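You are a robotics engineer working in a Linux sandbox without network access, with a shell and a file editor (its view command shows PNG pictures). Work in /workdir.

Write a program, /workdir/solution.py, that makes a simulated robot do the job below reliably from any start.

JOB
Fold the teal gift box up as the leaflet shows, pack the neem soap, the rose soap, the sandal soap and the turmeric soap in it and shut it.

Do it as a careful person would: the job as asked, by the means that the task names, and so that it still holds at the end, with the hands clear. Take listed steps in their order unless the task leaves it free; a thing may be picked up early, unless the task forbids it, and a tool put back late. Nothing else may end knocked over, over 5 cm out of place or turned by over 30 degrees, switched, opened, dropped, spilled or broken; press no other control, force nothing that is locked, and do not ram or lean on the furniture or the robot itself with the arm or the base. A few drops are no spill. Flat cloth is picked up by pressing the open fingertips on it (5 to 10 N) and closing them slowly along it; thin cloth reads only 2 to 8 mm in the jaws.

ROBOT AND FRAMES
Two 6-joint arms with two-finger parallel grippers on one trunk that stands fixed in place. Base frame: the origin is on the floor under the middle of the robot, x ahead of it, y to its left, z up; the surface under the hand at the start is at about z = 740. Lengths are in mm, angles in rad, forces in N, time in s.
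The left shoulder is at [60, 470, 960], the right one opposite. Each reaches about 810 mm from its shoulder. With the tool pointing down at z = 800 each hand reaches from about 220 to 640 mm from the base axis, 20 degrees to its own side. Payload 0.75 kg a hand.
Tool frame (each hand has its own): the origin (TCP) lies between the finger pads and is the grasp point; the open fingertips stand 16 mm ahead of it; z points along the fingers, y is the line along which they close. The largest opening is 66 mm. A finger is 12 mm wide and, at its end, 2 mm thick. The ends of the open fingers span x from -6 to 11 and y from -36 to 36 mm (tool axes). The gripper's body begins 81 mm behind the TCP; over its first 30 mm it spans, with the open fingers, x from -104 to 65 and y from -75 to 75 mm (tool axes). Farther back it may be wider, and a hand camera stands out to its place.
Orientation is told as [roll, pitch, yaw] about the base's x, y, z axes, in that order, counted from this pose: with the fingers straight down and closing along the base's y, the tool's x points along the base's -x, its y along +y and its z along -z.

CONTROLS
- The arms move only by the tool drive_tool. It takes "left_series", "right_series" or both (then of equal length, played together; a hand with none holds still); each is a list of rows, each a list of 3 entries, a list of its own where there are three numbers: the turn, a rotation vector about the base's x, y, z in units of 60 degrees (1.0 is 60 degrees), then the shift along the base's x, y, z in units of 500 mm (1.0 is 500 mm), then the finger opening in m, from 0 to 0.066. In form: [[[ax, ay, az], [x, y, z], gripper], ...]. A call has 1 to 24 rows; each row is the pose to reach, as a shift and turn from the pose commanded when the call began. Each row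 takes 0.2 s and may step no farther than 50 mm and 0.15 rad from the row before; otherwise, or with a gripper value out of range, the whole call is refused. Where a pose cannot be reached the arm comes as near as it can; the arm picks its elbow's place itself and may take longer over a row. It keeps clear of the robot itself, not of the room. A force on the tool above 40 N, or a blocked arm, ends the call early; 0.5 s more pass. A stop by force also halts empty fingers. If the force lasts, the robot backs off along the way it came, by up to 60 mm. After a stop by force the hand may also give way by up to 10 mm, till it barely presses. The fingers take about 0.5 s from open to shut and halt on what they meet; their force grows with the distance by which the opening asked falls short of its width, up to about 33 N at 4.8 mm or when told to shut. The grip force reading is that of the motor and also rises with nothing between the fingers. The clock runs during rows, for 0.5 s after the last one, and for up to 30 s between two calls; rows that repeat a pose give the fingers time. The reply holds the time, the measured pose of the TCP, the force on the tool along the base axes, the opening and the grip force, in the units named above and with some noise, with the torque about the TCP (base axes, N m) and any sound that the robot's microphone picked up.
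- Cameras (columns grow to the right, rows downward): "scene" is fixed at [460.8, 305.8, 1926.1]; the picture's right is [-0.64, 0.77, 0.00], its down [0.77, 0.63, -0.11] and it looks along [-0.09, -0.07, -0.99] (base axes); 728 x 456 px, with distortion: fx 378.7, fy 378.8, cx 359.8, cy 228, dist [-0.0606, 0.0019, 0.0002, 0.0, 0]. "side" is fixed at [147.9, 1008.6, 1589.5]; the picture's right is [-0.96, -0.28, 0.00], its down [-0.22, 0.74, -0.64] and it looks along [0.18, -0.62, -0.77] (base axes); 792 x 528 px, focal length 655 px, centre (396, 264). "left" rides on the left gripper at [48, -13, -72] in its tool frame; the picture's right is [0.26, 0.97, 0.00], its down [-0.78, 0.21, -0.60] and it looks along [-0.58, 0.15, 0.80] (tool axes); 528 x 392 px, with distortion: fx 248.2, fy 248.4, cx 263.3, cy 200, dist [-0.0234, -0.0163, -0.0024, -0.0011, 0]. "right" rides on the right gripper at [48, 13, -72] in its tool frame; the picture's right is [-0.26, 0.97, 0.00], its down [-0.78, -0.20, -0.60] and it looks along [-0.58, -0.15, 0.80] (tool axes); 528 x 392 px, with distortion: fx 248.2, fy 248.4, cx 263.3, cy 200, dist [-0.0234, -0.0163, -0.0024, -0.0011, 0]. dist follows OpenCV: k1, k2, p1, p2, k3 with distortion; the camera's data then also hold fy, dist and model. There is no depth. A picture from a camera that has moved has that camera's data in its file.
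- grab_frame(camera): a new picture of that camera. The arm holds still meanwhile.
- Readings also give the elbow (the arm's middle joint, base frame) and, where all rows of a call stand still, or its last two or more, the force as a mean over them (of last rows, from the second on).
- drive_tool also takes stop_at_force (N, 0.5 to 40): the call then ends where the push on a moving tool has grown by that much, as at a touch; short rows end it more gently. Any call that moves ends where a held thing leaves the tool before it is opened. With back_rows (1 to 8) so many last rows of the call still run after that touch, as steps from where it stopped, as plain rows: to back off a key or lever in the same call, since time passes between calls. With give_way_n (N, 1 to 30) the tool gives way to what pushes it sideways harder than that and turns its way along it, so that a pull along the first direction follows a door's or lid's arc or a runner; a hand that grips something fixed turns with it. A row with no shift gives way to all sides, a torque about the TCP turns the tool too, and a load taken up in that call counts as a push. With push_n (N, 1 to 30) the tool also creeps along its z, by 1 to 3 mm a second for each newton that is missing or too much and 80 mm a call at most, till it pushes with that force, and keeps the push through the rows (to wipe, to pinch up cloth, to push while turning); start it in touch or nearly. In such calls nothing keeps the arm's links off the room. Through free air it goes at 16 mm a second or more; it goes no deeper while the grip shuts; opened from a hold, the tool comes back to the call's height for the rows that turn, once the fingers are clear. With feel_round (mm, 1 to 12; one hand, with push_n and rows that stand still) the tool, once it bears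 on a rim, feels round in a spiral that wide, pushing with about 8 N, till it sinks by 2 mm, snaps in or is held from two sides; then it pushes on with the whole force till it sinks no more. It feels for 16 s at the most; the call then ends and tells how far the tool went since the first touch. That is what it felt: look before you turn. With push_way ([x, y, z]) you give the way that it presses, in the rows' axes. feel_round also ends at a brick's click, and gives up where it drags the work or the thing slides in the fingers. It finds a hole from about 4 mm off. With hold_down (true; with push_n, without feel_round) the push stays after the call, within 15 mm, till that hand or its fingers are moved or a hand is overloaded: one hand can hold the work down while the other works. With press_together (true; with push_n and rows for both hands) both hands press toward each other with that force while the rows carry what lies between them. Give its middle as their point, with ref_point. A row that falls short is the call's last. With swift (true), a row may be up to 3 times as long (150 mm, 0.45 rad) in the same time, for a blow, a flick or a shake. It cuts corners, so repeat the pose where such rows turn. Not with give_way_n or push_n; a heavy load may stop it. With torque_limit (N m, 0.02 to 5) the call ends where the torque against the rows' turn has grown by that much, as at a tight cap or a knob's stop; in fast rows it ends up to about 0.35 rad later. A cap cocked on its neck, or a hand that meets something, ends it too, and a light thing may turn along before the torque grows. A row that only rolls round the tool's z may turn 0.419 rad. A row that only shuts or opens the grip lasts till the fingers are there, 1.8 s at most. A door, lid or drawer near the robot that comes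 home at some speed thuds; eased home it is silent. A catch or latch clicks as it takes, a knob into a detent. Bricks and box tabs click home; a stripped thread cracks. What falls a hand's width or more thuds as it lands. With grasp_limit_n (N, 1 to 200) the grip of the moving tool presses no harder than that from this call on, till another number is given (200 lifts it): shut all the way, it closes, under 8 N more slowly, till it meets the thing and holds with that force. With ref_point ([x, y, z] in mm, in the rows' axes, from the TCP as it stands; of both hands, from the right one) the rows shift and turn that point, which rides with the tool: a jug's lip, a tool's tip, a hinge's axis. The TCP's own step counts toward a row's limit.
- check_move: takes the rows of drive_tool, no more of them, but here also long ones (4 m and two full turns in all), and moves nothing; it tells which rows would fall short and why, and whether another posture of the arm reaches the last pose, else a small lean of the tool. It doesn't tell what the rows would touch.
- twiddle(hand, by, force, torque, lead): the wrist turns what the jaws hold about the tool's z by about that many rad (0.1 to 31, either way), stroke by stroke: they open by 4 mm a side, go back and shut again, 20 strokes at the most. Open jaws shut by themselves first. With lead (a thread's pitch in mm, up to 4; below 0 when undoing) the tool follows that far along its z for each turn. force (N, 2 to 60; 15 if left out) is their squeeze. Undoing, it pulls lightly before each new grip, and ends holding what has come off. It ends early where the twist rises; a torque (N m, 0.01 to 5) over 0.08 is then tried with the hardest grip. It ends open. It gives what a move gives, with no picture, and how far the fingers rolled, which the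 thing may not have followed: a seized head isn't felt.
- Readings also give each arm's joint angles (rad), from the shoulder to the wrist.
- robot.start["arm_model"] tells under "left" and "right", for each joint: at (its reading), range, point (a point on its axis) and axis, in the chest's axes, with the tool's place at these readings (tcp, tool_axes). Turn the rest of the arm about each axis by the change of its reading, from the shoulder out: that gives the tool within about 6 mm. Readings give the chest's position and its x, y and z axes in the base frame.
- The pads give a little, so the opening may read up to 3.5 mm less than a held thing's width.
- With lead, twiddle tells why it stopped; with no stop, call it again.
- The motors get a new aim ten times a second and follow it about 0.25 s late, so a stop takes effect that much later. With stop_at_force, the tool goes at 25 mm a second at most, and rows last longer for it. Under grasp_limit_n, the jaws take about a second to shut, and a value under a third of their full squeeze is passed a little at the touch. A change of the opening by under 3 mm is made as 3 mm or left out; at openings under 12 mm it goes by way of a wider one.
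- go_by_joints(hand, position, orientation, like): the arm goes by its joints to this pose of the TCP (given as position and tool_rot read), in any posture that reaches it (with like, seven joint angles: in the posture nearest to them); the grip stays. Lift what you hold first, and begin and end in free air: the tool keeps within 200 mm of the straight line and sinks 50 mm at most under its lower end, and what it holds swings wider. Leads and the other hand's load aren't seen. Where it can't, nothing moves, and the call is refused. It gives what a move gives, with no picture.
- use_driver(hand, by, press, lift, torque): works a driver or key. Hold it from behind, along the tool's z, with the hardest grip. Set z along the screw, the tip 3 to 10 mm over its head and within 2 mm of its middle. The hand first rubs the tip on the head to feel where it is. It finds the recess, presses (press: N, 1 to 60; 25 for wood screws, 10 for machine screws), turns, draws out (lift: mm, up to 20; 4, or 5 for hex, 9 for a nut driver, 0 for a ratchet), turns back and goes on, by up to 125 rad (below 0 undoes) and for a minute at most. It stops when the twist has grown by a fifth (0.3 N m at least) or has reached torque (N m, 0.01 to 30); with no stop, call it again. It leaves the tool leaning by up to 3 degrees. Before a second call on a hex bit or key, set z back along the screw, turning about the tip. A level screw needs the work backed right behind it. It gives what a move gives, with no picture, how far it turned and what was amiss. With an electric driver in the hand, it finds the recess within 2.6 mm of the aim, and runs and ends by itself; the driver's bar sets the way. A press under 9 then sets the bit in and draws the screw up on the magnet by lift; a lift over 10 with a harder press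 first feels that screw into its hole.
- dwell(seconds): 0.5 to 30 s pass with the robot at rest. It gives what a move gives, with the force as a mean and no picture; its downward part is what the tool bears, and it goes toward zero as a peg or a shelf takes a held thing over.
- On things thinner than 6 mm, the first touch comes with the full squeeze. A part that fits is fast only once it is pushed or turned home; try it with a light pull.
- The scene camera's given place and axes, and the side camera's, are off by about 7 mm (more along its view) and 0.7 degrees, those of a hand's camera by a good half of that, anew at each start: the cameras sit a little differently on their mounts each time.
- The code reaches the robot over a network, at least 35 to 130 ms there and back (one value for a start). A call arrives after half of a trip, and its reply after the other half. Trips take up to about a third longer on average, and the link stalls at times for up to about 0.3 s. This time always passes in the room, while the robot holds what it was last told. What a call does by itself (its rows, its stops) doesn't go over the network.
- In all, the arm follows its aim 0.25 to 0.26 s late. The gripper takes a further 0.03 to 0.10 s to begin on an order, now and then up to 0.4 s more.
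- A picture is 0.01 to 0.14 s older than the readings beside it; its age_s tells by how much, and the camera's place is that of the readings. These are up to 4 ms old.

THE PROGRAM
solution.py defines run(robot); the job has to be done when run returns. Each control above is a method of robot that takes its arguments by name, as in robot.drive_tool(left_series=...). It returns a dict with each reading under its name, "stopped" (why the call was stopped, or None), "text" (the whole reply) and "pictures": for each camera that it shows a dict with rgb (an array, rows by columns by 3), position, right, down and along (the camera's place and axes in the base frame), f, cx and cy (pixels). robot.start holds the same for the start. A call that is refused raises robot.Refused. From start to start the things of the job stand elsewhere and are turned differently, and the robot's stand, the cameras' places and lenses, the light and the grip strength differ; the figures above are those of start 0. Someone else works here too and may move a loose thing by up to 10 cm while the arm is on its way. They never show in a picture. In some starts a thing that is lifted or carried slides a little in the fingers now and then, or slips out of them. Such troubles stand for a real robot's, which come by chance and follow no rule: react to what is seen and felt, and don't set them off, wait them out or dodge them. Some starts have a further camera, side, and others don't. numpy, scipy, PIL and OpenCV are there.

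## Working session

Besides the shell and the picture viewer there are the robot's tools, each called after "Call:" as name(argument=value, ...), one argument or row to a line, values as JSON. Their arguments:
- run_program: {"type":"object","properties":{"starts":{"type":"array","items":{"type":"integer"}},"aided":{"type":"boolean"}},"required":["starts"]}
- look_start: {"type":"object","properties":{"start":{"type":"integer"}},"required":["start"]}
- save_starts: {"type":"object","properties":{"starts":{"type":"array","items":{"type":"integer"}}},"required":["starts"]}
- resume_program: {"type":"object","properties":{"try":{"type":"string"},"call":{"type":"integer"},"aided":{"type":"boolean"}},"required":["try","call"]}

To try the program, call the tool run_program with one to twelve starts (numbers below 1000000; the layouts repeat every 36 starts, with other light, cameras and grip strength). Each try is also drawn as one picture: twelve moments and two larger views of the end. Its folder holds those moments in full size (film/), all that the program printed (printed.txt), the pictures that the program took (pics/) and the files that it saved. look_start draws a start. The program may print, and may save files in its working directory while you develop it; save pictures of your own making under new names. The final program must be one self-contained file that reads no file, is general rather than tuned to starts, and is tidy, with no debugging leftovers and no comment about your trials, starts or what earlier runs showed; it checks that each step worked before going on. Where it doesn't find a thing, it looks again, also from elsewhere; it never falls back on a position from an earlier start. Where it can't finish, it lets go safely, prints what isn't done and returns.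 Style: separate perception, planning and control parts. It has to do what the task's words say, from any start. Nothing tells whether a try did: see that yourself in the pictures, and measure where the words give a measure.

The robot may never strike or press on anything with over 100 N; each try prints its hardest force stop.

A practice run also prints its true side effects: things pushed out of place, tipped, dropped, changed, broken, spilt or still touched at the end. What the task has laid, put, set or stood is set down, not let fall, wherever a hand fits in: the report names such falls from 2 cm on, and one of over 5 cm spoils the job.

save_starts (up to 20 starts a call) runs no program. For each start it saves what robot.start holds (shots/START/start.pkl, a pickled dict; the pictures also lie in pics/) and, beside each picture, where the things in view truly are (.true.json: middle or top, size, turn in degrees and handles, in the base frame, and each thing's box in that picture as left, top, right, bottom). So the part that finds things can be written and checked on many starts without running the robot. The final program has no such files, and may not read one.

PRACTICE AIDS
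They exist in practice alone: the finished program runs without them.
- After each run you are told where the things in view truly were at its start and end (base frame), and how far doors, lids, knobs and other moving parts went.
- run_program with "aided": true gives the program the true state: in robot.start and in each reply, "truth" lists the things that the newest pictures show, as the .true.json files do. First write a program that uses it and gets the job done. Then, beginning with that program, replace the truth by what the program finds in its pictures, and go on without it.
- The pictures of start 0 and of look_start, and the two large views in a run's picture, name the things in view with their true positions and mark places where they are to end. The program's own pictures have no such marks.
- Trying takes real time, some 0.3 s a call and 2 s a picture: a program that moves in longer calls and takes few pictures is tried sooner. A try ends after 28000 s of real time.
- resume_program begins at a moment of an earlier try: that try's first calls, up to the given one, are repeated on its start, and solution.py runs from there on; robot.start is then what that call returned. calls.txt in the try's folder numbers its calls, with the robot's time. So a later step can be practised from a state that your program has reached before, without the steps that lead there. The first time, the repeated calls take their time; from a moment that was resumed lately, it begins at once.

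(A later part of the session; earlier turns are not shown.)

```bash
cd /workdir; sed -n 420,610p src/f_job.py; cat src/g_run.py; cat src/z_dev.py
```

```text
                was_upright = self.attempt(self.stand_lid_up, chosen[0])
                self.look(OPEN, self.as_before(*OPEN))
                if was_upright and self.box.angles['back wall'] > 30 and self.lid_angle() > 42:   # it springs half way back
                    return
        raise Unfinished('the back wall does not stay up')

    def raise_lid(self, hold, flip):
        self.take(hold.side)
        holder, arm = self.hold(hold), self.take('left', alone=False)
        up, back = lid_raising_ways(self.box.angles, flip)
        self.grip(arm, up[0], 20)
        arm.follow(self.placed(up[1:]), step=20)
        self.link.wait(3)
        arm.follow(self.placed(back), step=20)
        arm.let_go(40)
        holder.lift()

    def get_behind_lid(self):
        """Brings the left hand behind the raised lid, and gives its ways from there on."""
        left = self.take('left', alone=False)
        parts = list(map(self.placed, lid_lowering_ways(self.box.angles['back wall'], self.box.angles['lid'])))
        left.travel(parts[0][0], max(190, self.box.height() + 15))
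        left.reach(parts[0][0])
        return left, parts

    def stand_lid_up(self, hold):
        self.take(hold.side)
        holder = self.hold(hold)
        left, (behind, standing, *_) = self.get_behind_lid()
        left.follow(standing, step=12)
        self.link.wait(5)
        left.follow((behind + standing)[::-1], step=20)
        holder.lift()

    # ---- The soaps

    def pack_soaps(self):
        self.look_for_tray()
        goal = self.planner.tray_place(self.tray, [(self.box.pose, self.box.angles)], 25, 490)
        self.ready(soap_steps(), FOR_PACKING, also_clear_of=[goal])
        self.move_tray(goal)
        for _ in range(3):
            for name, options, spot in zip(SOAP_HUES, soap_steps(), SOAP_PLACES):
                self.pack(name, options, spot)
            if all(is_packed(self.look_for_soap(name), self.box.pose) for name in SOAP_HUES):
                return
        raise Unfinished('the soaps do not stay in the box')

    def pack(self, name, options, spot):
        """Takes a soap to its place from wherever it lies; in the end, anywhere in the box will do."""
        for tries in range(6):
            soap = self.look_for_soap(name)
            if is_packed(soap, self.box.pose) and (tries > 2 or is_in_its_place(soap, self.box.pose, spot)):
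                return
            self.attempt(self.carry_soap, name, soap, self.ready([options], FOR_PACKING)[0].ways[0], spot[2])
            self.look()
        raise Unfinished(f'the {name} is not in the box')

    def look_for_soap(self, name):
        for pictures in self.looks(['right'], [self.tray, self.box.pose]):
            pose, clearness = find_soap(self.eyes.views(pictures), name, TRAY_FLOOR)
            if clearness.max() > SOAP_SEEN:
                return pose
        raise Unfinished(f'the {name} is not to be seen')

    def carry_soap(self, name, soap, down, off):
        arm, along = self.take('right'), off * np.sign(down.R[1, 0])
        gap = 47 if is_packed(soap, self.box.pose) else 56
        arm.travel(picking_way(soap, along, gap), 110)
        closer, clearness = find_soap(self.eyes.views(self.eyes.shoot('scene', 'right')), name, TRAY_FLOOR)
        if clearness.max() < SOAP_SEEN or np.linalg.norm((closer - soap)[:2]) > 15:
            raise Blocked('the soap has been moved')
        arm.reach(picking_way(closer, along, gap).shifted(UP * 35), tries=1)
        arm.reach(picking_way(closer, along, gap))
        arm.pinch(14)
        down = down.placed(self.box.pose).opened(0)
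        for move in (lambda: arm.travel(down, 74), lambda: arm.reach(down.shifted(UP * 25)), lambda: arm.follow([down], step=10)):
            if arm.width() < 15:
                raise Blocked('the soap is not in the fingers')
            move()
        arm.follow([down.opened(45)] * 2 + [down.opened(45).backed(60)])

    # ---- The lid

    def wings_are_in(self):
        return self.lid_angle() > 140 and min(self.box.angles['left wing'], self.box.angles['right wing']) > 68

    def lid_is_down(self):
        return self.lid_angle() > 168 and self.wings_are_in() and self.box.angles['flap'] > 60

    def shut_lid(self):
        for _ in range(9):
            is_down = self.lid_is_down()
            if is_down:
                self.attempt(self.press_lid)
            elif self.wings_are_in():
                self.attempt(self.tuck_flap)
            else:
                self.ready(lid_steps(), FOR_PACKING)
                self.attempt(self.close_lid)
            self.look(SHUT, *AJAR, self.as_before(*SHUT))
            if is_down and self.lid_is_down():
                return
        raise Unfinished('the lid does not stay shut')

    def bear_on(self, way, height, side='right'):
        arm = self.take(side)
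        self.hover(arm, way, height)
        arm.press(way.placed(self.box.pose))
        return arm

    def close_lid(self):
        right = self.bear_on(front_holding_way(), 80)
        left, (taken, *parts) = self.get_behind_lid()
        for part in parts:
            left.follow(part, step=12)
            taken += part
            if left.lag() > 11:
                left.follow(taken[::-1])
                raise Blocked('a wing has caught on a side')
        left.follow(self.placed(wing_leaving_ways()), step=12)
        right.follow(self.placed(front_leaving_ways()))
        self.park('right')
        if not (self.eyes.locate(self.eyes.shoot(*CAMERAS), [HALF_DOWN]) and self.wings_are_in()):
            raise Blocked('the wings have not gone in')
        self.tuck_flap()

    def tuck_flap(self):
        """The right hand takes the springy lid over; the left one backs the box while the flap goes in."""
        right, left = self.take('right', alone=False), self.take('left', alone=False)
        tucking, pressing = flap_tucking_ways(self.lid_angle() - 90, self.box.angles['flap'])
        before, above, on_flap = self.placed(flap_reaching_ways(tucking[0]))
        right.travel(before, self.box.height() + 20)
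        right.reach(above)
        right.follow([on_flap])
        self.box.pose[:2] = place(self.box.pose, -6 * X)[:2]   # the backing fingers push the box a little
        over, beyond, near, behind = self.placed(backing_ways())
        left.travel(over, 110)
        left.follow([beyond])
        left.reach(near)
        left.follow([behind], step=4)
        right.follow(self.placed(tucking), step=8)
        if right.measured().p[2] > right.aim().p[2] + 10:
            raise Blocked('the flap has caught on the front wall')
        right.follow(self.placed(pressing), step=8)
        self.link.wait(5)
        right.lift(100)
        left.follow([left.aim().backed(100)])

    def press_lid(self):
        options = [Option(side, [lid_pressing_way(flip)], None) for side in SHOULDER for flip in FLIPS]
        option = self.planner.easiest(options, self.box.pose)
        arm = self.bear_on(option.ways[0], 100, option.side)
        self.link.wait(3)
        arm.lift()

    # ---- Tidying up

    def tidy_up(self):
        self.look_for_tray()
        for _ in range(3):
            poses = np.c_[place(self.box.pose, np.arange(0, 260, 10)[:, None] * X)[:, :2], np.full(26, self.box.pose[2])]
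            clear = self.planner.clearance(poses, self.box.angles, np.linspace(self.tray, self.home, 5))
            if clear[0] > 8:
                break
            self.attempt(self.push_box, poses[np.argmax(np.minimum(clear, 20))])
            self.look()
        self.move_tray(self.home)

    def push_box(self, goal):
        options = [Option('right', [box_pushing_way(flip)], None) for flip in FLIPS]
        way = self.planner.easiest(options, [self.box.pose, goal]).ways[0]
        arm = self.take('right')
        self.hover(arm, way.shifted(X * -15), 70)
        arm.reach(way.shifted(X * -15).placed(self.box.pose))
        arm.follow([way.placed(goal)], step=10)
        self.box.pose = goal
        arm.follow([arm.aim().backed(APPROACH)])

    def seat_lid(self):
        """Pushing the box can work the flap up a little, so the lid is pressed once more."""
        for _ in range(3):
            is_pressed = self.wings_are_in() and self.attempt(self.press_lid)
            self.look(SHUT, *AJAR, self.as_before(*SHUT))
            if is_pressed and self.lid_is_down():
                break
        if not self.lid_is_down():
            raise Unfinished('the lid is not down')


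def run(robot):
    job = Job(robot)
    todo = [name for name, _ in job.steps]
    for name, step in job.steps:
        try:
            job.do(step)
            todo.remove(name)
        except (Unfinished, robot.Refused) as why:
            print(f'Given up on {name}: {why}.')
            job.free_hands()
            if step != job.shut_lid:   # an open lid does not keep the tray from being put back
                break
    print('Not done: ' + ', '.join(todo) + '.' if todo else 'The box is folded, packed and shut.')


# ---- development only
import os, pickle, time, traceback
np.set_printoptions(linewidth=220, suppress=True, precision=0)
NAMES = {n: 'teal gift box ' + n.replace('wing', 'lid wing').replace('flap', 'lid flap') for n in CREASES}
SHORT = {n: ''.join(w[0] for w in n.split()) for n in CREASES}
class D: override, peeking, job, records, frame = False, set(), None, [], np.zeros(3)
def log(*a):
    with open('log.txt', 'a') as f: print(*[round(float(x), 1) if isinstance(x, (float, np.floating)) else x for x in a], file=f)
Arm.grip_force = lambda s: s.link.readings[s.side + '_grip_force']
class Counting:
    before = spy = None
    def __init__(s, robot): s.robot, s.n, s.start, s.t, s.Refused = robot, 0, robot.start, 0, robot.Refused
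    def __getattr__(s, name):
        def call(**kw):
            r = getattr(s.robot, name)(**kw); s.n += 1
            if name == 'grab_frame': s.last = r
            else:
                s.t = r['time']; t = [l for l in r['text'].split('\n') if any(w in l.lower() for w in ('heard', 'reach', 'leant', 'struck'))]
                if r['stopped'] and s.before:
                    held = [k for k in ('left', 'right') if k + '_series' not in kw and D.job.arms[k].state.push.any()]
                    if held: log('   stop', s.n, r['stopped'][:60], 'holder F', np.int32(s.before[held[0] + '_force']), '->', np.int32(r[held[0] + '_force'])); s.spy = held[0]
                elif s.spy: log('   again', s.n, [k[0] + str(len(v)) for k, v in kw.items() if 'series' in k], np.int32(r[s.spy + '_force'])); s.spy = None
                s.before = r
                if t or (r['stopped'] and 'left the tool' not in r['stopped']): log('  !!', s.n, [k[0] for k in kw if 'series' in k], (r['stopped'] or '')[:70], str(t)[:100], *[np.int32(r[k[:-6] + 'force']) for k in kw if 'series' in k])
            return r
        return call
def true_box(th, x):
    """Pose and angles from the truth, nan where not in view."""
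    out = np.full(17, np.nan)
    for n, f in NAMES.items():
        if f in th: out[ANGLE[n]] = th[f]['now']
    if 'teal gift box' in th:
        b = th['teal gift box']; yaw = x[2] + (b['yaw'] + 90 - x[2] + 180) % 360 - 180; num = den = 0
        for n in ('left side', 'right side', 'front wall', 'back wall'):
            if NAMES[n] in th:
                a = np.cross(PANELS[n].outward, UP) @ turn(UP, yaw).T; t = vec(*th[NAMES[n]]['axis']); c = np.cross(a, t * np.sign(a @ t))[2]; num += np.degrees(c); den += 1
        out[:3] = *b['centre'][:2], yaw + (num / den if den else 0)
        out[:3] += D.frame; out[:2] += np.radians(D.frame[2]) * vec(40 - out[1], out[0] - 345)
    return out
class TracedEyes(Eyes):
    def shoot(s, *cameras):
        out = []
        for c in cameras:
            p = Eyes.shoot(s, c)[0]; p.n, p.truth = s.robot.n, {t['name']: t for t in s.robot.last.get('truth') or []}; out.append(p)
        return out
    def adopt(s, fit): s.fit = fit; return Eyes.adopt(s, fit)
    def report(s, kind, pictures, before, guesses, ok, t0):
        th = {}
        for p in pictures[-3:]: th.update(p.truth)
        x = s.fit.x; true = true_box(th, x); e = x[:17] - true
        D.records.append(dict(kind=kind, pics=[(p.n, p.camera) for p in pictures], before=before, guesses=guesses, after=x, true=true, th=th, ok=ok))
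        pickle.dump((s.mounts, D.records), open('records.pkl', 'wb'))
        show = [n for n in CREASES if abs(x[ANGLE[n]] - before[ANGLE[n]]) > 4 or abs(e[ANGLE[n]]) > 5 or any(n in g for g in guesses)]
        with np.printoptions(precision=1):
            log(s.robot.n, f't{s.robot.t:.0f}', kind, np.int32(x[:3]), 'e', e[:3], f'{s.fit.agreeing}/{s.fit.contradicted}', '' if ok else 'UNSOUND',
                *[f"{SHORT[n]}={x[ANGLE[n]]:.0f}" + ('' if np.isnan(true[ANGLE[n]]) else f"({true[ANGLE[n]]:.0f})") for n in show], f'{time.process_time() - t0:.1f}s')
        if D.override and kind == 'look' and th:
            if np.nanmax(np.abs(np.r_[e[:3], 0]) / (3.5, 3.5, 1.5, 1)) > 1 and D.job.fine: s.box.pose = true[:3].copy(); log('   OVERRIDE pose')
            for n in CREASES:
                if abs(e[ANGLE[n]]) > 7 or not ok and not np.isnan(true[ANGLE[n]]): s.box.angles[n] = true[ANGLE[n]]; log('   OVERRIDE', n)
            return True
        return ok
    def calibrate(s, pictures, search=False):
        b, t0 = s.unknowns(), time.process_time(); ok = s.report('cal', pictures, b, [], Eyes.calibrate(s, pictures, search), t0)
        if len(pictures) > 3: log('   errors', s.errors)
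        D.job.fine = len(pictures) > 10
        if D.job.fine: D.frame = D.frame + (D.records[-1]['after'][:3] - D.records[-1]['true'][:3]); D.job.fine = list(D.frame)
        return ok
    def locate(s, pictures, guesses):
        b, t0 = s.unknowns(), time.process_time(); return s.report('look', pictures, b, guesses, Eyes.locate(s, pictures, guesses), t0)
    def box_is_in_place(s, pictures):
        ok = Eyes.box_is_in_place(s, pictures)
        if not ok: x = s.unknowns(); log('   hover', s.robot.n, f'MOVED {true_box(pictures[0].truth, x)[:3] - x[:3]}')
        return ok
def peek(tag, arm=None, cams=('scene',)):
    job = D.job; th = {}
    for p in job.eyes.shoot(*cams): th.update(p.truth)
    true = true_box(th, job.eyes.unknowns()); o = ''; back = turn(UP, -job.box.pose[2]); seen = job.__dict__.setdefault('shown', np.zeros(17))
    if arm: o = f"{arm.side[0]} err {back @ (arm.measured().p - arm.aim().p)} w {arm.width()}/{arm.state.gap:.0f} g {arm.grip_force()} F {back @ job.link.readings[arm.side + '_force']}"
    if th.get('teal gift box', {}).get('tilt', 0) > 0.8: o += f" TILT {th['teal gift box']['tilt']}"
    log('     ', job.link.robot.n, tag, o, '|', np.r_[(back @ vec(*(true - job.eyes.unknowns()[:17])[:2], 0))[:2], true[2] - job.box.pose[2]], *[f'{SHORT[n]}={true[ANGLE[n]]:.0f}' for n in CREASES if abs(true[ANGLE[n]] - seen[ANGLE[n]]) > 1.5])
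    job.shown = np.where(np.abs(true - seen) > 1.5, true, seen)
STACK = []
def traced(cls, name, brief=None):
    plain = getattr(cls, name)
    def wrapper(s, *a, **k):
        if brief: log(' ', name, *brief(s, *a, **k))
        STACK.append(name)
        try: return plain(s, *a, **k)
        except Blocked as why: log('   blocked in', name, str(why)[:50]) if brief else 0; raise
        finally: STACK.pop()
    setattr(cls, name, wrapper)
for name in ('turn_ears', 'roll_front', 'raise_wall', 'lock_front', 'close_lid', 'raise_lid', 'stand_lid_up', 'tuck_flap', 'free_hands', 'press_lid'): traced(Job, name, lambda s, *a: [])
for name in ('slide', 'carry', 'push_box', 'slide_tray'): traced(Job, name, lambda s, g: [np.array(g).ravel()])
for name in ('prise', 'bend'): traced(Job, name, lambda s, arm, lever, *a: [arm.side, lever.hinge[:2], lever.flip])
traced(Job, 'carry_soap', lambda s, n, *a: [n])
def after(cls, name, then):
    plain = getattr(cls, name)
    def wrapper(s, *a, **k): r = plain(s, *a, **k); then(s, r, *a); return r
    setattr(cls, name, wrapper)
def followed(arm, r, *a):
    if STACK and STACK[-1] in D.peeking and sys._getframe(2).f_code.co_name == STACK[-1]: peek(f'L{sys._getframe(2).f_lineno}', arm, CAMERAS)
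import sys
after(Arm, 'follow', followed)
after(Arm, 'slide_down', lambda s, r, f: D.peeking and peek('slid', s))
after(Arm, 'pinch', lambda s, r, f: log('   pinch', s.width(), s.grip_force()))
after(Arm, 'press_flat', lambda s, r, w: log('   touch', s.side, s.flaws.shoulder[2] - D.job.eyes.flaws(s.side).shoulder[2], 'err', np.round(s.measured().p - w.p, 1).tolist()))
after(Lever, 'prising', lambda s, r, b, t, w, p: log('   slack', w - s.depth - b))
after(Link, 'wait', lambda s, r, t: STACK[-1:] in (['prise'], ['bend']) and log('   widths', *[f'{a.width()}/{a.state.gap:.0f} g{a.grip_force()} F{np.linalg.norm(r0[k + "_force"]):.0f}' for r0 in [s.readings] for k, a in s.arms.items() if a.state.push.any()]))
def seen_tray(s, r):
    th = {k: v for p in s.pictures[-3:] for k, v in p.truth.items()}; t = th.get('guest soap tray')
    log('  tray', s.tray, t and s.tray - (*t['centre'][:2], s.tray[2] - (s.tray[2] - t['yaw'] + 90) % 180 + 90))
after(Job, 'look_for_tray', seen_tray)
def seen_soap(s, r, name):
    th = {k: v for p in s.pictures[-3:] for k, v in p.truth.items()}; t = th.get(name)
    log('  ', name, r, 'in box', (turn(UP, -s.box.pose[2]) @ (r - s.box.pose))[:2], t and ('e', r - (*t['centre'][:2], r[2] - (r[2] - t['yaw'] + 90) % 180 + 90), t['centre'][2], t['tilt']))
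after(Job, 'look_for_soap', seen_soap)
def keep(job, *_):
    arms = {k: {f: tuple(v) if f == 'state' else v.__dict__ if f == 'flaws' else v for f, v in a.__dict__.items() if f != 'link'} for k, a in job.arms.items()}
    job.kept[job.link.robot.n] = pickle.dumps((arms, job.box.pose, job.box.angles, job.eyes.errors, job.eyes.mounts, job.tray, job.home, job.watching, job.fine, job.eyes.worked))
    pickle.dump((job.kept, job.planner and job.planner.room.__dict__), open('kept.pkl', 'wb'))
after(Job, 'look', keep); after(Job, 'calibrate', keep)
def begin(robot, source=None, n=None):
    job = D.job = Job.__new__(Job); job.kept, job.fine = {}, False
    if source and 'pictures' not in robot.start or source and len(robot.start['pictures']) < 3: robot.start['pictures'] = pickle.load(open('/workdir/shots/0/start.pkl', 'rb'))['pictures']
    Job.__init__(job, Counting(robot)); job.eyes.__class__ = TracedEyes
    if source:
        kept, room = pickle.load(open(f'/workdir/runs/{source}/kept.pkl', 'rb')); job.link.robot.n = n
        arms, job.box.pose, job.box.angles, job.eyes.errors, job.eyes.mounts, job.tray, job.home, job.watching, job.fine, job.eyes.worked = pickle.loads(kept[n])
        D.frame = np.array(job.fine or np.zeros(3)); job.planner = Planner(Room.__new__(Room)); job.planner.room.__dict__.update(room)
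        for k, d in arms.items(): job.arms[k].__dict__.update(d); job.arms[k].state = Arm.State(*d['state']); job.arms[k].flaws = Flaws(k); job.arms[k].flaws.__dict__.update(d['flaws'])
    return job
def steps(job, first=0, last=99):
    try:
        for name, step in job.steps[first:last]: log('==', name); job.do(step)
        print('DONE', job.link.robot.n, job.link.robot.t)
    except (Unfinished, Blocked) as why: log('UNFINISHED', why); print('UNFINISHED', name, why)
    except Exception: log(traceback.format_exc()); print(traceback.format_exc()[-500:])
def resumed(robot, *cases):
    """Begins at the one of the cases (run, call) whose time fits."""
    def when(run, n): return [float(l.split()[1]) for l in open(f'/workdir/runs/{run}/calls.txt') if l.split()[0] == str(n)][0]
    run, n = min(cases, key=lambda c: abs(when(*c) - robot.start.get('time', 0)) if 'time' in robot.start else 0)
    log('resumed', run, n); return begin(robot, run, n)
```

```bash
cd /workdir; cat src/b_box.py src/c_sight.py src/c_things.py
```

```text
# ======================================================================================
# The box: u (x) points from the base to the lid, v (y) to the left, z up from the table
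# ======================================================================================

CARD = 2.8
Panel = namedtuple('Panel', 'parent hinge outward outline')   # as it lies in the flat blank


def cut_blank():
    def flat(points):
        return np.array([[u, v, CARD / 2] for u, v in points])

    def both_halves(points):
        return flat(points + [(u, -v) for u, v in reversed(points)])

    def across(parent, u, half):
        return Panel(parent, vec(u, 0, CARD / 2), X * np.sign(u), both_halves(half))

    panels = {
        'base': Panel(None, None, None, both_halves([(-66.5, 101.5), (66.4, 101.5)])),
        'front wall': across('base', -66.5, [(-66.5, 101.5), (-115.2, 101.5)]),
        'wall top': across('front wall', -115.2, [(-115.2, 99.3), (-121.7, 99.3)]),
        'inner wall': across('wall top', -121.7, [(-121.7, 99.3), (-167, 96.5), (-167, 73), (-170.2, 71),
                                                  (-170.2, 41), (-167, 39)]),
        'back wall': across('base', 66.4, [(66.4, 101.5), (114.4, 101.5)]),
        'lid': across('back wall', 114.4, [(114.4, 97.2), (237.5, 97.2)]),
        'flap': across('lid', 237.5, [(237.5, 92), (276.5, 81)]),
    }
    for name, s in (('left', 1), ('right', -1)):
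        def beside(parent, hinge, outward, points):
            return Panel(parent, vec(hinge[0], s * hinge[1], CARD / 2), outward, flat([(u, s * v) for u, v in points]))

        panels[name + ' side'] = beside('base', (0, 101.5), s * Y,
                                        [(-63.5, 101.5), (-63.5, 149.7), (63, 149.7), (63, 101.5)])
        panels[name + ' front ear'] = beside(name + ' side', (-63.5, 126), -X,
                                             [(-63.5, 104.5), (-122, 104.5), (-122, 138), (-104, 148), (-63.5, 148)])
        panels[name + ' back ear'] = beside(name + ' side', (63, 126), X,
                                            [(63, 104.5), (118, 104.5), (118, 138), (100, 148), (63, 148)])
        panels[name + ' wing'] = beside('lid', (188, 97.2), s * Y, [(120.5, 97.2), (125, 112.5), (140, 126),
                                                                    (163, 137.5), (214, 137.5), (229.5, 97.2)])
    return panels


PANELS = cut_blank()
CREASES = [name for name in PANELS if name != 'base']
SOAP = vec(70, 40, 21)
TRAY, TRAY_FLOOR = vec(190, 220, 14), 4.0


def panel_frames(angles):
    """For each panel, (R, t) that take its points from the flat blank to their folded place."""
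    frames = {'base': (np.eye(3), np.zeros(3))}
    for name in CREASES:
        panel = PANELS[name]
        R, t = frames[panel.parent]
        fold = turn(np.cross(panel.outward, UP), angles[name])
        frames[name] = R @ fold, t + R @ (panel.hinge - fold @ panel.hinge)
    return frames


def footprint(angles, names=tuple(PANELS)):
    """Points along the edges of the panels."""
    return np.concatenate([along_outline(PANELS[name].outline, 40) @ R.T + t
                           for name, (R, t) in panel_frames(angles).items() if name in names])


def depth(name):
    """How far a panel reaches from its crease."""
    panel = PANELS[name]
    return 45.3 if name == 'inner wall' else ((panel.outline - panel.hinge) @ panel.outward).max()


# ======================================================================================
# Perception: the model of the box is fitted to the outline of the teal in pictures
# ======================================================================================

def shade(darkness):
    """Teal is sorted into the shades 2 (as lying card) to 6 (as standing card); 1 is the table, 0 all else."""
    return 2 + np.round(4 * np.clip(darkness, 0, 1))


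# How well what is seen (columns) agrees with the shade that the model expects there (rows).
AGREEMENT = np.zeros((16, 16), np.int8)
AGREEMENT[2:7, 1], AGREEMENT[2:7, 2:7] = -7, 7 - np.abs(np.arange(5) - np.arange(5)[:, None])


class Picture:
    """A picture sorted by colour, its lens, and the place that is given for its camera."""

    def __init__(self, camera, data, mount=None):
        self.camera, self.mount = camera, mount
        self.p = vec(*data['position'])
        self.R = Rotation.from_matrix(np.array([data['right'], data['down'], data['along']]).T).as_matrix()
        self.focal, self.middle = vec(data['f'], data.get('fy', data['f'])), vec(data['cx'], data['cy'])
        self.distortion = data.get('dist', np.zeros(5))
        if mount:
            tool = self.R @ mount[1].T
            self.joints = inverse(camera, self.p - tool @ mount[0], tool)
        self.rgb = data['rgb'].astype(np.float32)
        self.teal = self.rgb @ np.float32([-1, 0.5, 0.5])
        self.light, smooth = self.rgb.mean(2), cv2.GaussianBlur(self.rgb, (0, 0), 0.6)
        self.is_teal = self.teal / (3 * self.light + 30) > 0.09
        self.yellow = smooth @ np.float32([0.7, 0.3, -1])
        warmth = self.yellow / (smooth.sum(2) + 30)
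        beige = (self.light > 100) & (warmth > 0.03)
        warmth, light = warmth - np.median(np.r_[warmth[beige], 0.08]), self.light / np.median(np.r_[self.light[beige], 160])
        self.is_table = ((warmth > -0.034) & (light > 0.62)) | ((warmth > -0.012) & (light > 0.42))
        self.is_white = ((warmth < -0.034) & (light > 0.8) | (warmth < -0.018) & (light > 1.2)) & (warmth > -0.13)
        tint = -np.diff(smooth) / (smooth.sum(2, keepdims=True) + 30)   # red over green, green over blue
        self.tint = tint - np.median(np.r_[tint[beige], [[0.04, 0.05]]], 0)
        self.is_plain = self.is_table & (np.linalg.norm(self.tint, axis=2) < 0.06)
        lit = np.percentile(np.r_[self.light[self.is_teal], 1], 85)
        self.kind = np.uint8(np.where(self.is_teal, shade((0.8 - self.light / lit) / 0.35), self.is_table))


class View:
    """A picture with its camera where it truly is. The errors are those of the camera's place
    (mm and mrad along its axes) and, for a hand's camera, the flaws of its arm."""

    def __init__(self, picture, errors):
        self.picture, p, R = picture, picture.p, picture.R
        if picture.mount:
            tcp, tool = Flaws(picture.camera, errors[6:]).forward(picture.joints)
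            p, R = tcp + tool @ picture.mount[0], tool @ picture.mount[1]
        self.p, self.R = p + R @ errors[:3], R @ cv2.Rodrigues(errors[3:6] / 1000)[0]

    def pixels(self, points):
        local = (points - self.p) @ self.R
        x, y = np.moveaxis(local[..., :2] / np.maximum(local[..., 2:], 5), -1, 0)
        k1, k2, p1, p2, k3 = self.picture.distortion
        r2 = np.minimum(x * x + y * y, 2.6)   # beyond the picture's corners the lens model is void
        gain, xy = 1 + r2 * (k1 + r2 * (k2 + r2 * k3)), np.clip(x * y, -1.3, 1.3)
        bent = np.stack([x * gain + 2 * p1 * xy + p2 * (r2 + 2 * np.minimum(x * x, r2)),
                         y * gain + 2 * p2 * xy + p1 * (r2 + 2 * np.minimum(y * y, r2))], -1)
        return np.clip(bent * self.picture.focal + self.picture.middle, -3000, 3000)

    def read(self, layer, pixels):
        """A layer of the picture at a grid of pixels; zero outside."""
        return cv2.remap(layer.astype(np.float32), pixels.astype(np.float32), None, cv2.INTER_LINEAR)

    def paint(self, polygons, values):
        """A picture of convex polygons (or the hulls of solids), the higher over the lower."""
        canvas = np.zeros(self.picture.light.shape, np.uint8)
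        ends = np.cumsum([len(polygon) for polygon in polygons])[:-1]
        corners = np.split(np.int32(self.pixels(np.concatenate(polygons)) * 8), ends)
        for i in np.argsort([polygon[:, 2].sum() / len(polygon) for polygon in polygons]):
            cv2.fillConvexPoly(canvas, cv2.convexHull(corners[i]), int(values[i]), shift=3)
        return canvas

    def sum_over(self, layer, solid):
        mask = self.paint([solid], [1])
        return cv2.mean(layer, mask)[0] * cv2.countNonZero(mask)


def climb(score, start, steps, halvings):
    """Goes uphill along the given steps, which are halved where none of them gains."""
    best, here = score(start), start
    for scale in 0.5 ** np.arange(halvings + 1):
        for _ in range(12):
            before = best
            for step in np.r_[steps, -steps] * scale:
                value = score(here + step)
                if value > best:
                    best, here = value, here + step
            if best == before:
                break
    return here, best


# All unknowns stand in one vector: the pose of the box, its angles, and the errors of the cameras.
POSE, ANGLES = slice(0, 3), slice(3, 17)
ERRORS = {'scene': slice(17, 23), 'left': slice(23, 40), 'right': slice(40, 57)}
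UNKNOWNS = np.eye(57)
ANGLE = {name: 3 + i for i, name in enumerate(CREASES)}


def blank_map():
    """Which panel lies at each millimetre of the flat blank (-1: none), counted from (-200, -200)."""
    labels = np.full((500, 400), -1, np.int32)
    for i, panel in enumerate(PANELS.values()):
        cv2.fillPoly(labels, [np.int32(np.round(panel.outline[:, 1::-1] + 200))], i)
    return labels


def panel_at(points):
    cells = np.clip(np.nan_to_num(points[..., :2]) + 200.5, 0, np.array(BLANK_MAP.shape) - 1).astype(int)
    return BLANK_MAP[cells[..., 0], cells[..., 1]]


def rim_points():
    """Points along the edges of all panels: their panel, place and outward direction in the flat blank."""
    rows = []
    for i, panel in enumerate(PANELS.values()):
        for a, b in zip(panel.outline, np.roll(panel.outline, -1, 0)):
            count, outward = int((np.linalg.norm(b - a) - 4) / 5), np.cross(unit(b - a), UP)
            outward *= -1 if panel_at((a + b) / 2 + 2 * outward) == i else 1
            rows += [(i, a + (b - a) * (k + 1) / (count + 1), outward) for k in range(count)]
    return [np.array(column) for column in zip(*rows)]


BLANK_MAP = blank_map()
RIM_PANEL, RIM_POINT, RIM_OUTWARD = rim_points()
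RIM_IS_CUT = panel_at(RIM_POINT + 1.6 * RIM_OUTWARD) < 0
Match = namedtuple('Match', 'rim face target normal contradicted')


class Shape:
    """The panels of the box in the base frame."""

    def __init__(self, x):
        frames, yaw = panel_frames(dict(zip(CREASES, x[ANGLES]))).values(), turn(UP, x[2])
        self.R = yaw @ np.array([R for R, _ in frames])
        self.t = place(x[POSE], np.array([t for _, t in frames]))
        self.polygons = [panel.outline @ R.T + t for panel, R, t in zip(PANELS.values(), self.R, self.t)]

    def likeness(self, view):
        """The pixels of teal that the panels cover in their own shade, less those of the table."""
        upward = np.sign(((view.p - self.t) * self.R[:, :, 2]).sum(1)) * self.R[:, 2, 2]
        expected = view.paint(self.polygons, 16 * shade((0.6 - upward) / 0.55))
        return cv2.sumElems(cv2.LUT(expected + view.picture.kind, AGREEMENT.ravel()))[0] / 7

    def rim(self, which, face):
        """Rim points on the upper (1) or lower (-1) face of the card."""
        panels = RIM_PANEL[which]
        return np.einsum('nij,nj->ni', self.R[panels], RIM_POINT[which] + np.outer(face * CARD / 2, UP)) + self.t[panels]

    def first_hit(self, eye, points):
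        """At what share of the way from the eye to each point the line of sight meets a panel."""
        origin, rays = np.einsum('pji,pj->pi', self.R, eye - self.t)[:, None], (points - eye) @ self.R
        share = (CARD / 2 - origin[..., 2]) / np.where(np.abs(rays[..., 2]) < 1e-6, 1e-6, rays[..., 2])
        hit = panel_at(origin + share[..., None] * rays) == np.arange(len(PANELS))[:, None]
        return np.where(hit & (share > 0), share, np.inf).min(0)

    def match(self, view, reach):
        """Finds, within so many pixels of the rim points in sight, where the teal ends."""
        R, picture, every = self.R[RIM_PANEL], view.picture, np.arange(len(RIM_PANEL))
        outward, up = np.einsum('nij,nj->ni', R, RIM_OUTWARD), R[:, :, 2]
        face = np.sign(((view.p - self.t[RIM_PANEL]) * up).sum(1) - CARD / 2)
        points = self.rim(every, face)
        rays = points - view.p
        distance = np.linalg.norm(rays, axis=1)
        aside = np.cross(rays, np.cross(up, outward))
        aside *= (np.sign((aside * outward).sum(1)) / (np.linalg.norm(aside, axis=1) + 1e-9))[:, None]
        grain = distance / picture.focal[0]   # mm to a pixel
        bare = np.isinf(self.first_hit(view.p, points + aside * 3 * grain[:, None]))
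        cut_shows = RIM_IS_CUT & (-(aside * up).sum(1) * face * CARD > 0.9 * grain)
        rim = np.flatnonzero((bare | cut_shows) & (self.first_hit(view.p, points) > 1 - 2 / distance)
                             & ((aside * outward).sum(1) * 30 > 3 * grain) & (rays @ view.R[:, 2] > 30))
        if not len(rim):
            return Match(rim, face[rim], np.zeros((0, 2)), np.zeros((0, 2)), 0)
        pixels = view.pixels(points[rim])
        tangent = view.pixels(points[rim] + np.cross(up, outward)[rim]) - pixels
        normal = tangent[:, ::-1] * (1, -1) / (np.linalg.norm(tangent, axis=1, keepdims=True) + 1e-9)
        normal *= np.sign((normal * (view.pixels(points[rim] + aside[rim]) - pixels)).sum(1, keepdims=True))
        steps = np.arange(-reach - 3, reach + 3.1, 0.5)
        across = pixels[:, None] + steps[:, None] * normal[:, None]
        teal, is_teal, is_table = (view.read(layer, across) for layer in (picture.teal, picture.is_teal, picture.is_table))
        drop = teal[:, 4:-8] - teal[:, 8:-4]
        valid = (is_teal[:, 2:-10] > 0.9) & np.where(bare[rim, None], is_table[:, 12:] > 0.9,
                                                     (drop > 0.4 * teal[:, 2:-10]) & (is_teal[:, 12:] > 0.9))
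        best = np.argmax(drop * valid * (1 - 0.3 * np.abs(steps[6:-6]) / reach), 1).clip(1, drop.shape[1] - 2)
        rows = np.arange(len(rim))
        before, peak, after = (drop[rows, best + k] for k in (-1, 0, 1))
        found = valid[rows, best] & (peak >= np.maximum(before, after)) & (peak > 6)
        offset = steps[6 + best] + 0.25 * (after - before) / np.maximum(2 * peak - before - after, 1e-3)
        middle = len(steps) // 2
        contradicted = (is_table[:, middle - 6] > 0.9) | (is_teal[:, middle + 6] > 0.9)
        return Match(rim[found], face[rim][found], (pixels + offset[:, None] * normal)[found], normal[found],
                     int((contradicted & bare[rim]).sum()))


def views_of(pictures, x):
    return [View(picture, x[ERRORS[picture.camera]]) for picture in pictures]


def likeness(views, x):
    return sum(map(Shape(x).likeness, views))


Fit = namedtuple('Fit', 'x doubt agreeing contradicted')


def fit_edges(pictures, x, expected, spread, reaches):
    """Moves the unknowns, each within its spread of what is expected, till the model lies on the edges."""
    free = np.flatnonzero(spread)

    def misses(x):
        shape = Shape(x)
        return np.concatenate([((view.pixels(shape.rim(m.rim, m.face)) - m.target) * m.normal).sum(1)
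                               for view, m in zip(views_of(pictures, x), matches)])

    for reach in reaches:
        shape = Shape(x)
        matches = [shape.match(view, reach) for view in views_of(pictures, x)]
        miss = misses(x)
        slopes = np.array([misses(x + 0.05 * UNKNOWNS[i]) - miss for i in free]).T / 0.05
        step = np.zeros(len(free))
        for scale in (reach, reach / 2, reach / 4, reach / 4):
            weighted = slopes.T / (1 + ((miss + slopes @ step) / scale) ** 2) ** 2
            information = weighted @ slopes + np.diag(spread[free] ** -2.0)
            step = np.linalg.solve(information, (expected - x)[free] / spread[free] ** 2 - weighted @ miss)
        x = x + step @ UNKNOWNS[free]
    doubt = np.sqrt(np.diag(np.linalg.inv(information))) @ UNKNOWNS[free]
    return Fit(x, doubt, int((np.abs(misses(x)) < 1).sum()), sum(m.contradicted for m in matches))


# A grid over the table, for maps of it.
CELL = 4.0
GRID = np.stack(np.meshgrid(np.arange(100, 860, CELL), np.arange(-620, 620, CELL), [TABLE], indexing='ij'), -1)[:, :, 0]


def cells(points):
    """The cells of the grid that lie nearest to points."""
    return np.clip(np.round((points[..., :2] - GRID[0, 0, :2]) / CELL), 0, np.array(GRID.shape[:2]) - 1).astype(int)


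def from_above(view, layer, height=0.0):
    """A layer of the picture, laid over the grid."""
    points = GRID + UP * height
    return view.read(layer, view.pixels(points)) * ((points - view.p) @ view.R[:, 2] > 30)


def patches(mask, least_area):
    """The grid points of each patch of a map, the largest first."""
    _, labels, stats, _ = cv2.connectedComponentsWithStats(np.uint8(mask))
    areas = stats[1:, cv2.CC_STAT_AREA] * CELL ** 2
    return [GRID[labels == i + 1] for i in np.argsort(-areas) if areas[i] >= least_area]


POSE_STEPS = UNKNOWNS[POSE] * vec(24, 24, 6)[:, None]


def search_table(views, x):
    """The unknowns with the box at the few places on the table where it fits best."""
    score, middle, tries = partial(likeness, views), footprint(dict(zip(CREASES, x[ANGLES]))).mean(0), [x]
    for view in views:
        for patch in patches(from_above(view, view.picture.is_teal) > 0.5, 4000)[:2]:
            tries += [np.r_[(patch.mean(0) - turn(UP, yaw) @ middle)[:2], yaw, x[3:]] for yaw in range(-130, 220, 15)]
    found = []
    for start in sorted(tries, key=score, reverse=True):
        if len(found) < 4 and all(np.abs((start - other)[POSE] * (1, 1, 2)).max() > 60 for other in found):
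            found.append(climb(score, start, POSE_STEPS, 3)[0])
    return found


# ---- The tray, the soaps and the room

def find_tray(views):
    """The pose of the tray, which is less red than the table and has a bright rim; and how well it shows."""
    rim = along_outline(rectangle(*TRAY[:2] - 5), 14)
    outward = np.sign(rim) * (np.abs(rim) > TRAY / 2 - 3) * (1, 1, 0)
    rim, outward = (points[np.abs(outward).sum(1) == 1] for points in (rim, outward))

    def score(poses):
        total = 0
        for view in views:
            def at(layer, out, height):
                return view.read(layer, view.pixels(place(poses, rim + outward * out + UP * height)))

            picture = view.picture
            plain = at(picture.is_plain, 10, 0) * at(picture.is_plain, -10, TRAY_FLOOR)
            step = at(picture.tint[..., 0], 10, 0) - at(picture.tint[..., 0], -10, TRAY_FLOOR)
            total += (np.clip(step / 0.015, -1, 1) * plain).mean(1)
        return total / len(views)

    poses = block(np.arange(290, 740, 14), np.arange(-500, 60, 14), np.arange(0, 180, 10))
    for spacing in (4, 1.5, 0):
        scores = np.concatenate([score(part) for part in np.array_split(poses, len(poses) // 5000 + 1)])
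        poses = poses[np.argmax(scores)] + block(*[np.arange(-3, 4)] * 3) * spacing * vec(1, 1, 0.6)
    return poses[0], scores.max()


# In the order of packing: each soap's hue, as a direction in the plane of tints, and the breadth of that.
SOAP_HUES = {'neem soap': (145, 25), 'rose soap': (-52, 33), 'sandal soap': (37, 23), 'turmeric soap': (89, 25)}
LABEL, SOAP_SEEN = 43.0, 0.33
WORK_PLACE = vec(480, -80, 0), vec(590, 960)   # pose and size of the area where soaps are looked for


def soap_colour(picture, name):
    hue, breadth = SOAP_HUES[name]
    red, yellow = np.moveaxis(picture.tint, -1, 0)
    near = np.abs(np.degrees(np.arctan2(yellow, red)) - hue) < breadth
    return np.clip((np.hypot(red, yellow) - 0.04) / 0.05, 0, 1) * near * (picture.light > 25)


def find_soap(views, name, floor):
    """The pose of a soap that lies so high over the table, and how clearly (0 to 1) each view shows it."""
    colours = [soap_colour(view.picture, name) for view in views]
    evidence, ones = [colour - 0.35 for colour in colours], [np.ones_like(colour) for colour in colours]
    solid, surround = (np.r_[rectangle(*SOAP[:2] + rim, floor), rectangle(*SOAP[:2] + rim, floor + SOAP[2])] for rim in (0, 30))
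    label = rectangle(LABEL, SOAP[1], floor + SOAP[2])

    def between(pose, outer, inner, layers):
        return vec(*(view.sum_over(layer, place(pose, outer)) - view.sum_over(layer, place(pose, inner))
                     for view, layer in zip(views, layers)))

    def score(pose):
        return between(pose, solid, label, evidence).sum()

    def clearness(pose):
        ends, around = (between(pose, *part, colours) / (between(pose, *part, ones) + 5)
                        for part in ((solid, label), (surround, solid)))
        return ends - around

    def best_of(starts):
        return max((climb(score, start, np.diag([8.0, 8, 8]), 4) for start in starts), key=lambda result: result[1])[0]

    def soap_near(middle):
        tries = [np.r_[middle + turn(UP, yaw)[:2, 0] * along, yaw] for yaw in range(0, 180, 15) for along in (-25, 0, 25)]
        pose = best_of(sorted(tries, key=score)[-4:])
        lengthwise = turn(UP, pose[2]) @ X * (SOAP[0] + LABEL) / 2   # one coloured end may have been taken for the other
        return best_of([pose, pose + lengthwise, pose - lengthwise])

    above = sum(from_above(view, colour, floor + SOAP[2]) for view, colour in zip(views, colours))
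    above = cv2.GaussianBlur(above, (0, 0), 30 / CELL) * (outside(GRID, *WORK_PLACE) < 0)
    poses = []
    while len(poses) < 4 and not any(np.sort(clearness(pose))[-2:].mean() > 0.5 for pose in poses):
        middle = GRID[np.unravel_index(np.argmax(above), above.shape)]
        poses.append(soap_near(middle[:2]))
        above *= np.linalg.norm(GRID - middle, axis=2) > 80
    pose = max(poses, key=lambda pose: clearness(pose).sum())
    return pose, clearness(pose)


class Room:
    """The near and the right edge of the table, and the leaflet's stand, as seen from above."""

    def __init__(self, view):
        picture, xs, ys = view.picture, GRID[:, 0, 0], GRID[0, :, 1]
        seen = from_above(view, np.ones_like(picture.light)) > 0.99
        yellow = from_above(view, np.where(picture.is_teal, 30, picture.yellow.clip(0, 60)))

        def edge(places, strip, axis, before):
            profile = (yellow * seen * strip).sum(axis) / ((seen * strip).sum(axis) + 1e-3)
            enough = (seen * strip).sum(axis) > 8
            rise = (profile[3:] - profile[:-3]) * enough[:-3] * (places[3:] < before)
            return places[np.argmax(rise) + 2] if rise.max() > 0.2 * np.median(profile[enough]) else places[enough][0]

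        self.near = edge(xs, (ys > -250) & (ys < 500), 1, 330)
        self.right = edge(ys, ((xs > 260) & (xs < 620))[:, None], 0, -150)
        paper = (from_above(view, picture.is_white) > 0.5) & (xs > 340)[:, None] & (ys > 200)
        paper = cv2.morphologyEx(np.uint8(paper), cv2.MORPH_OPEN, np.ones((3, 3)))
        free = np.ones(seen.shape, np.uint8)
        for patch in patches(paper, 3000)[:1]:
            cv2.fillConvexPoly(free, cv2.convexHull(np.int32(cells(patch)[:, ::-1])), 0)
        self.from_stand = cv2.distanceTransform(free, cv2.DIST_L2, 5).clip(0, 100) * CELL

    def off_stand(self, points):
        return self.from_stand[tuple(np.moveaxis(cells(points), -1, 0))]

    def on_table(self, points):
        return np.minimum(points[..., 0] - self.near, points[..., 1] - self.right)
```

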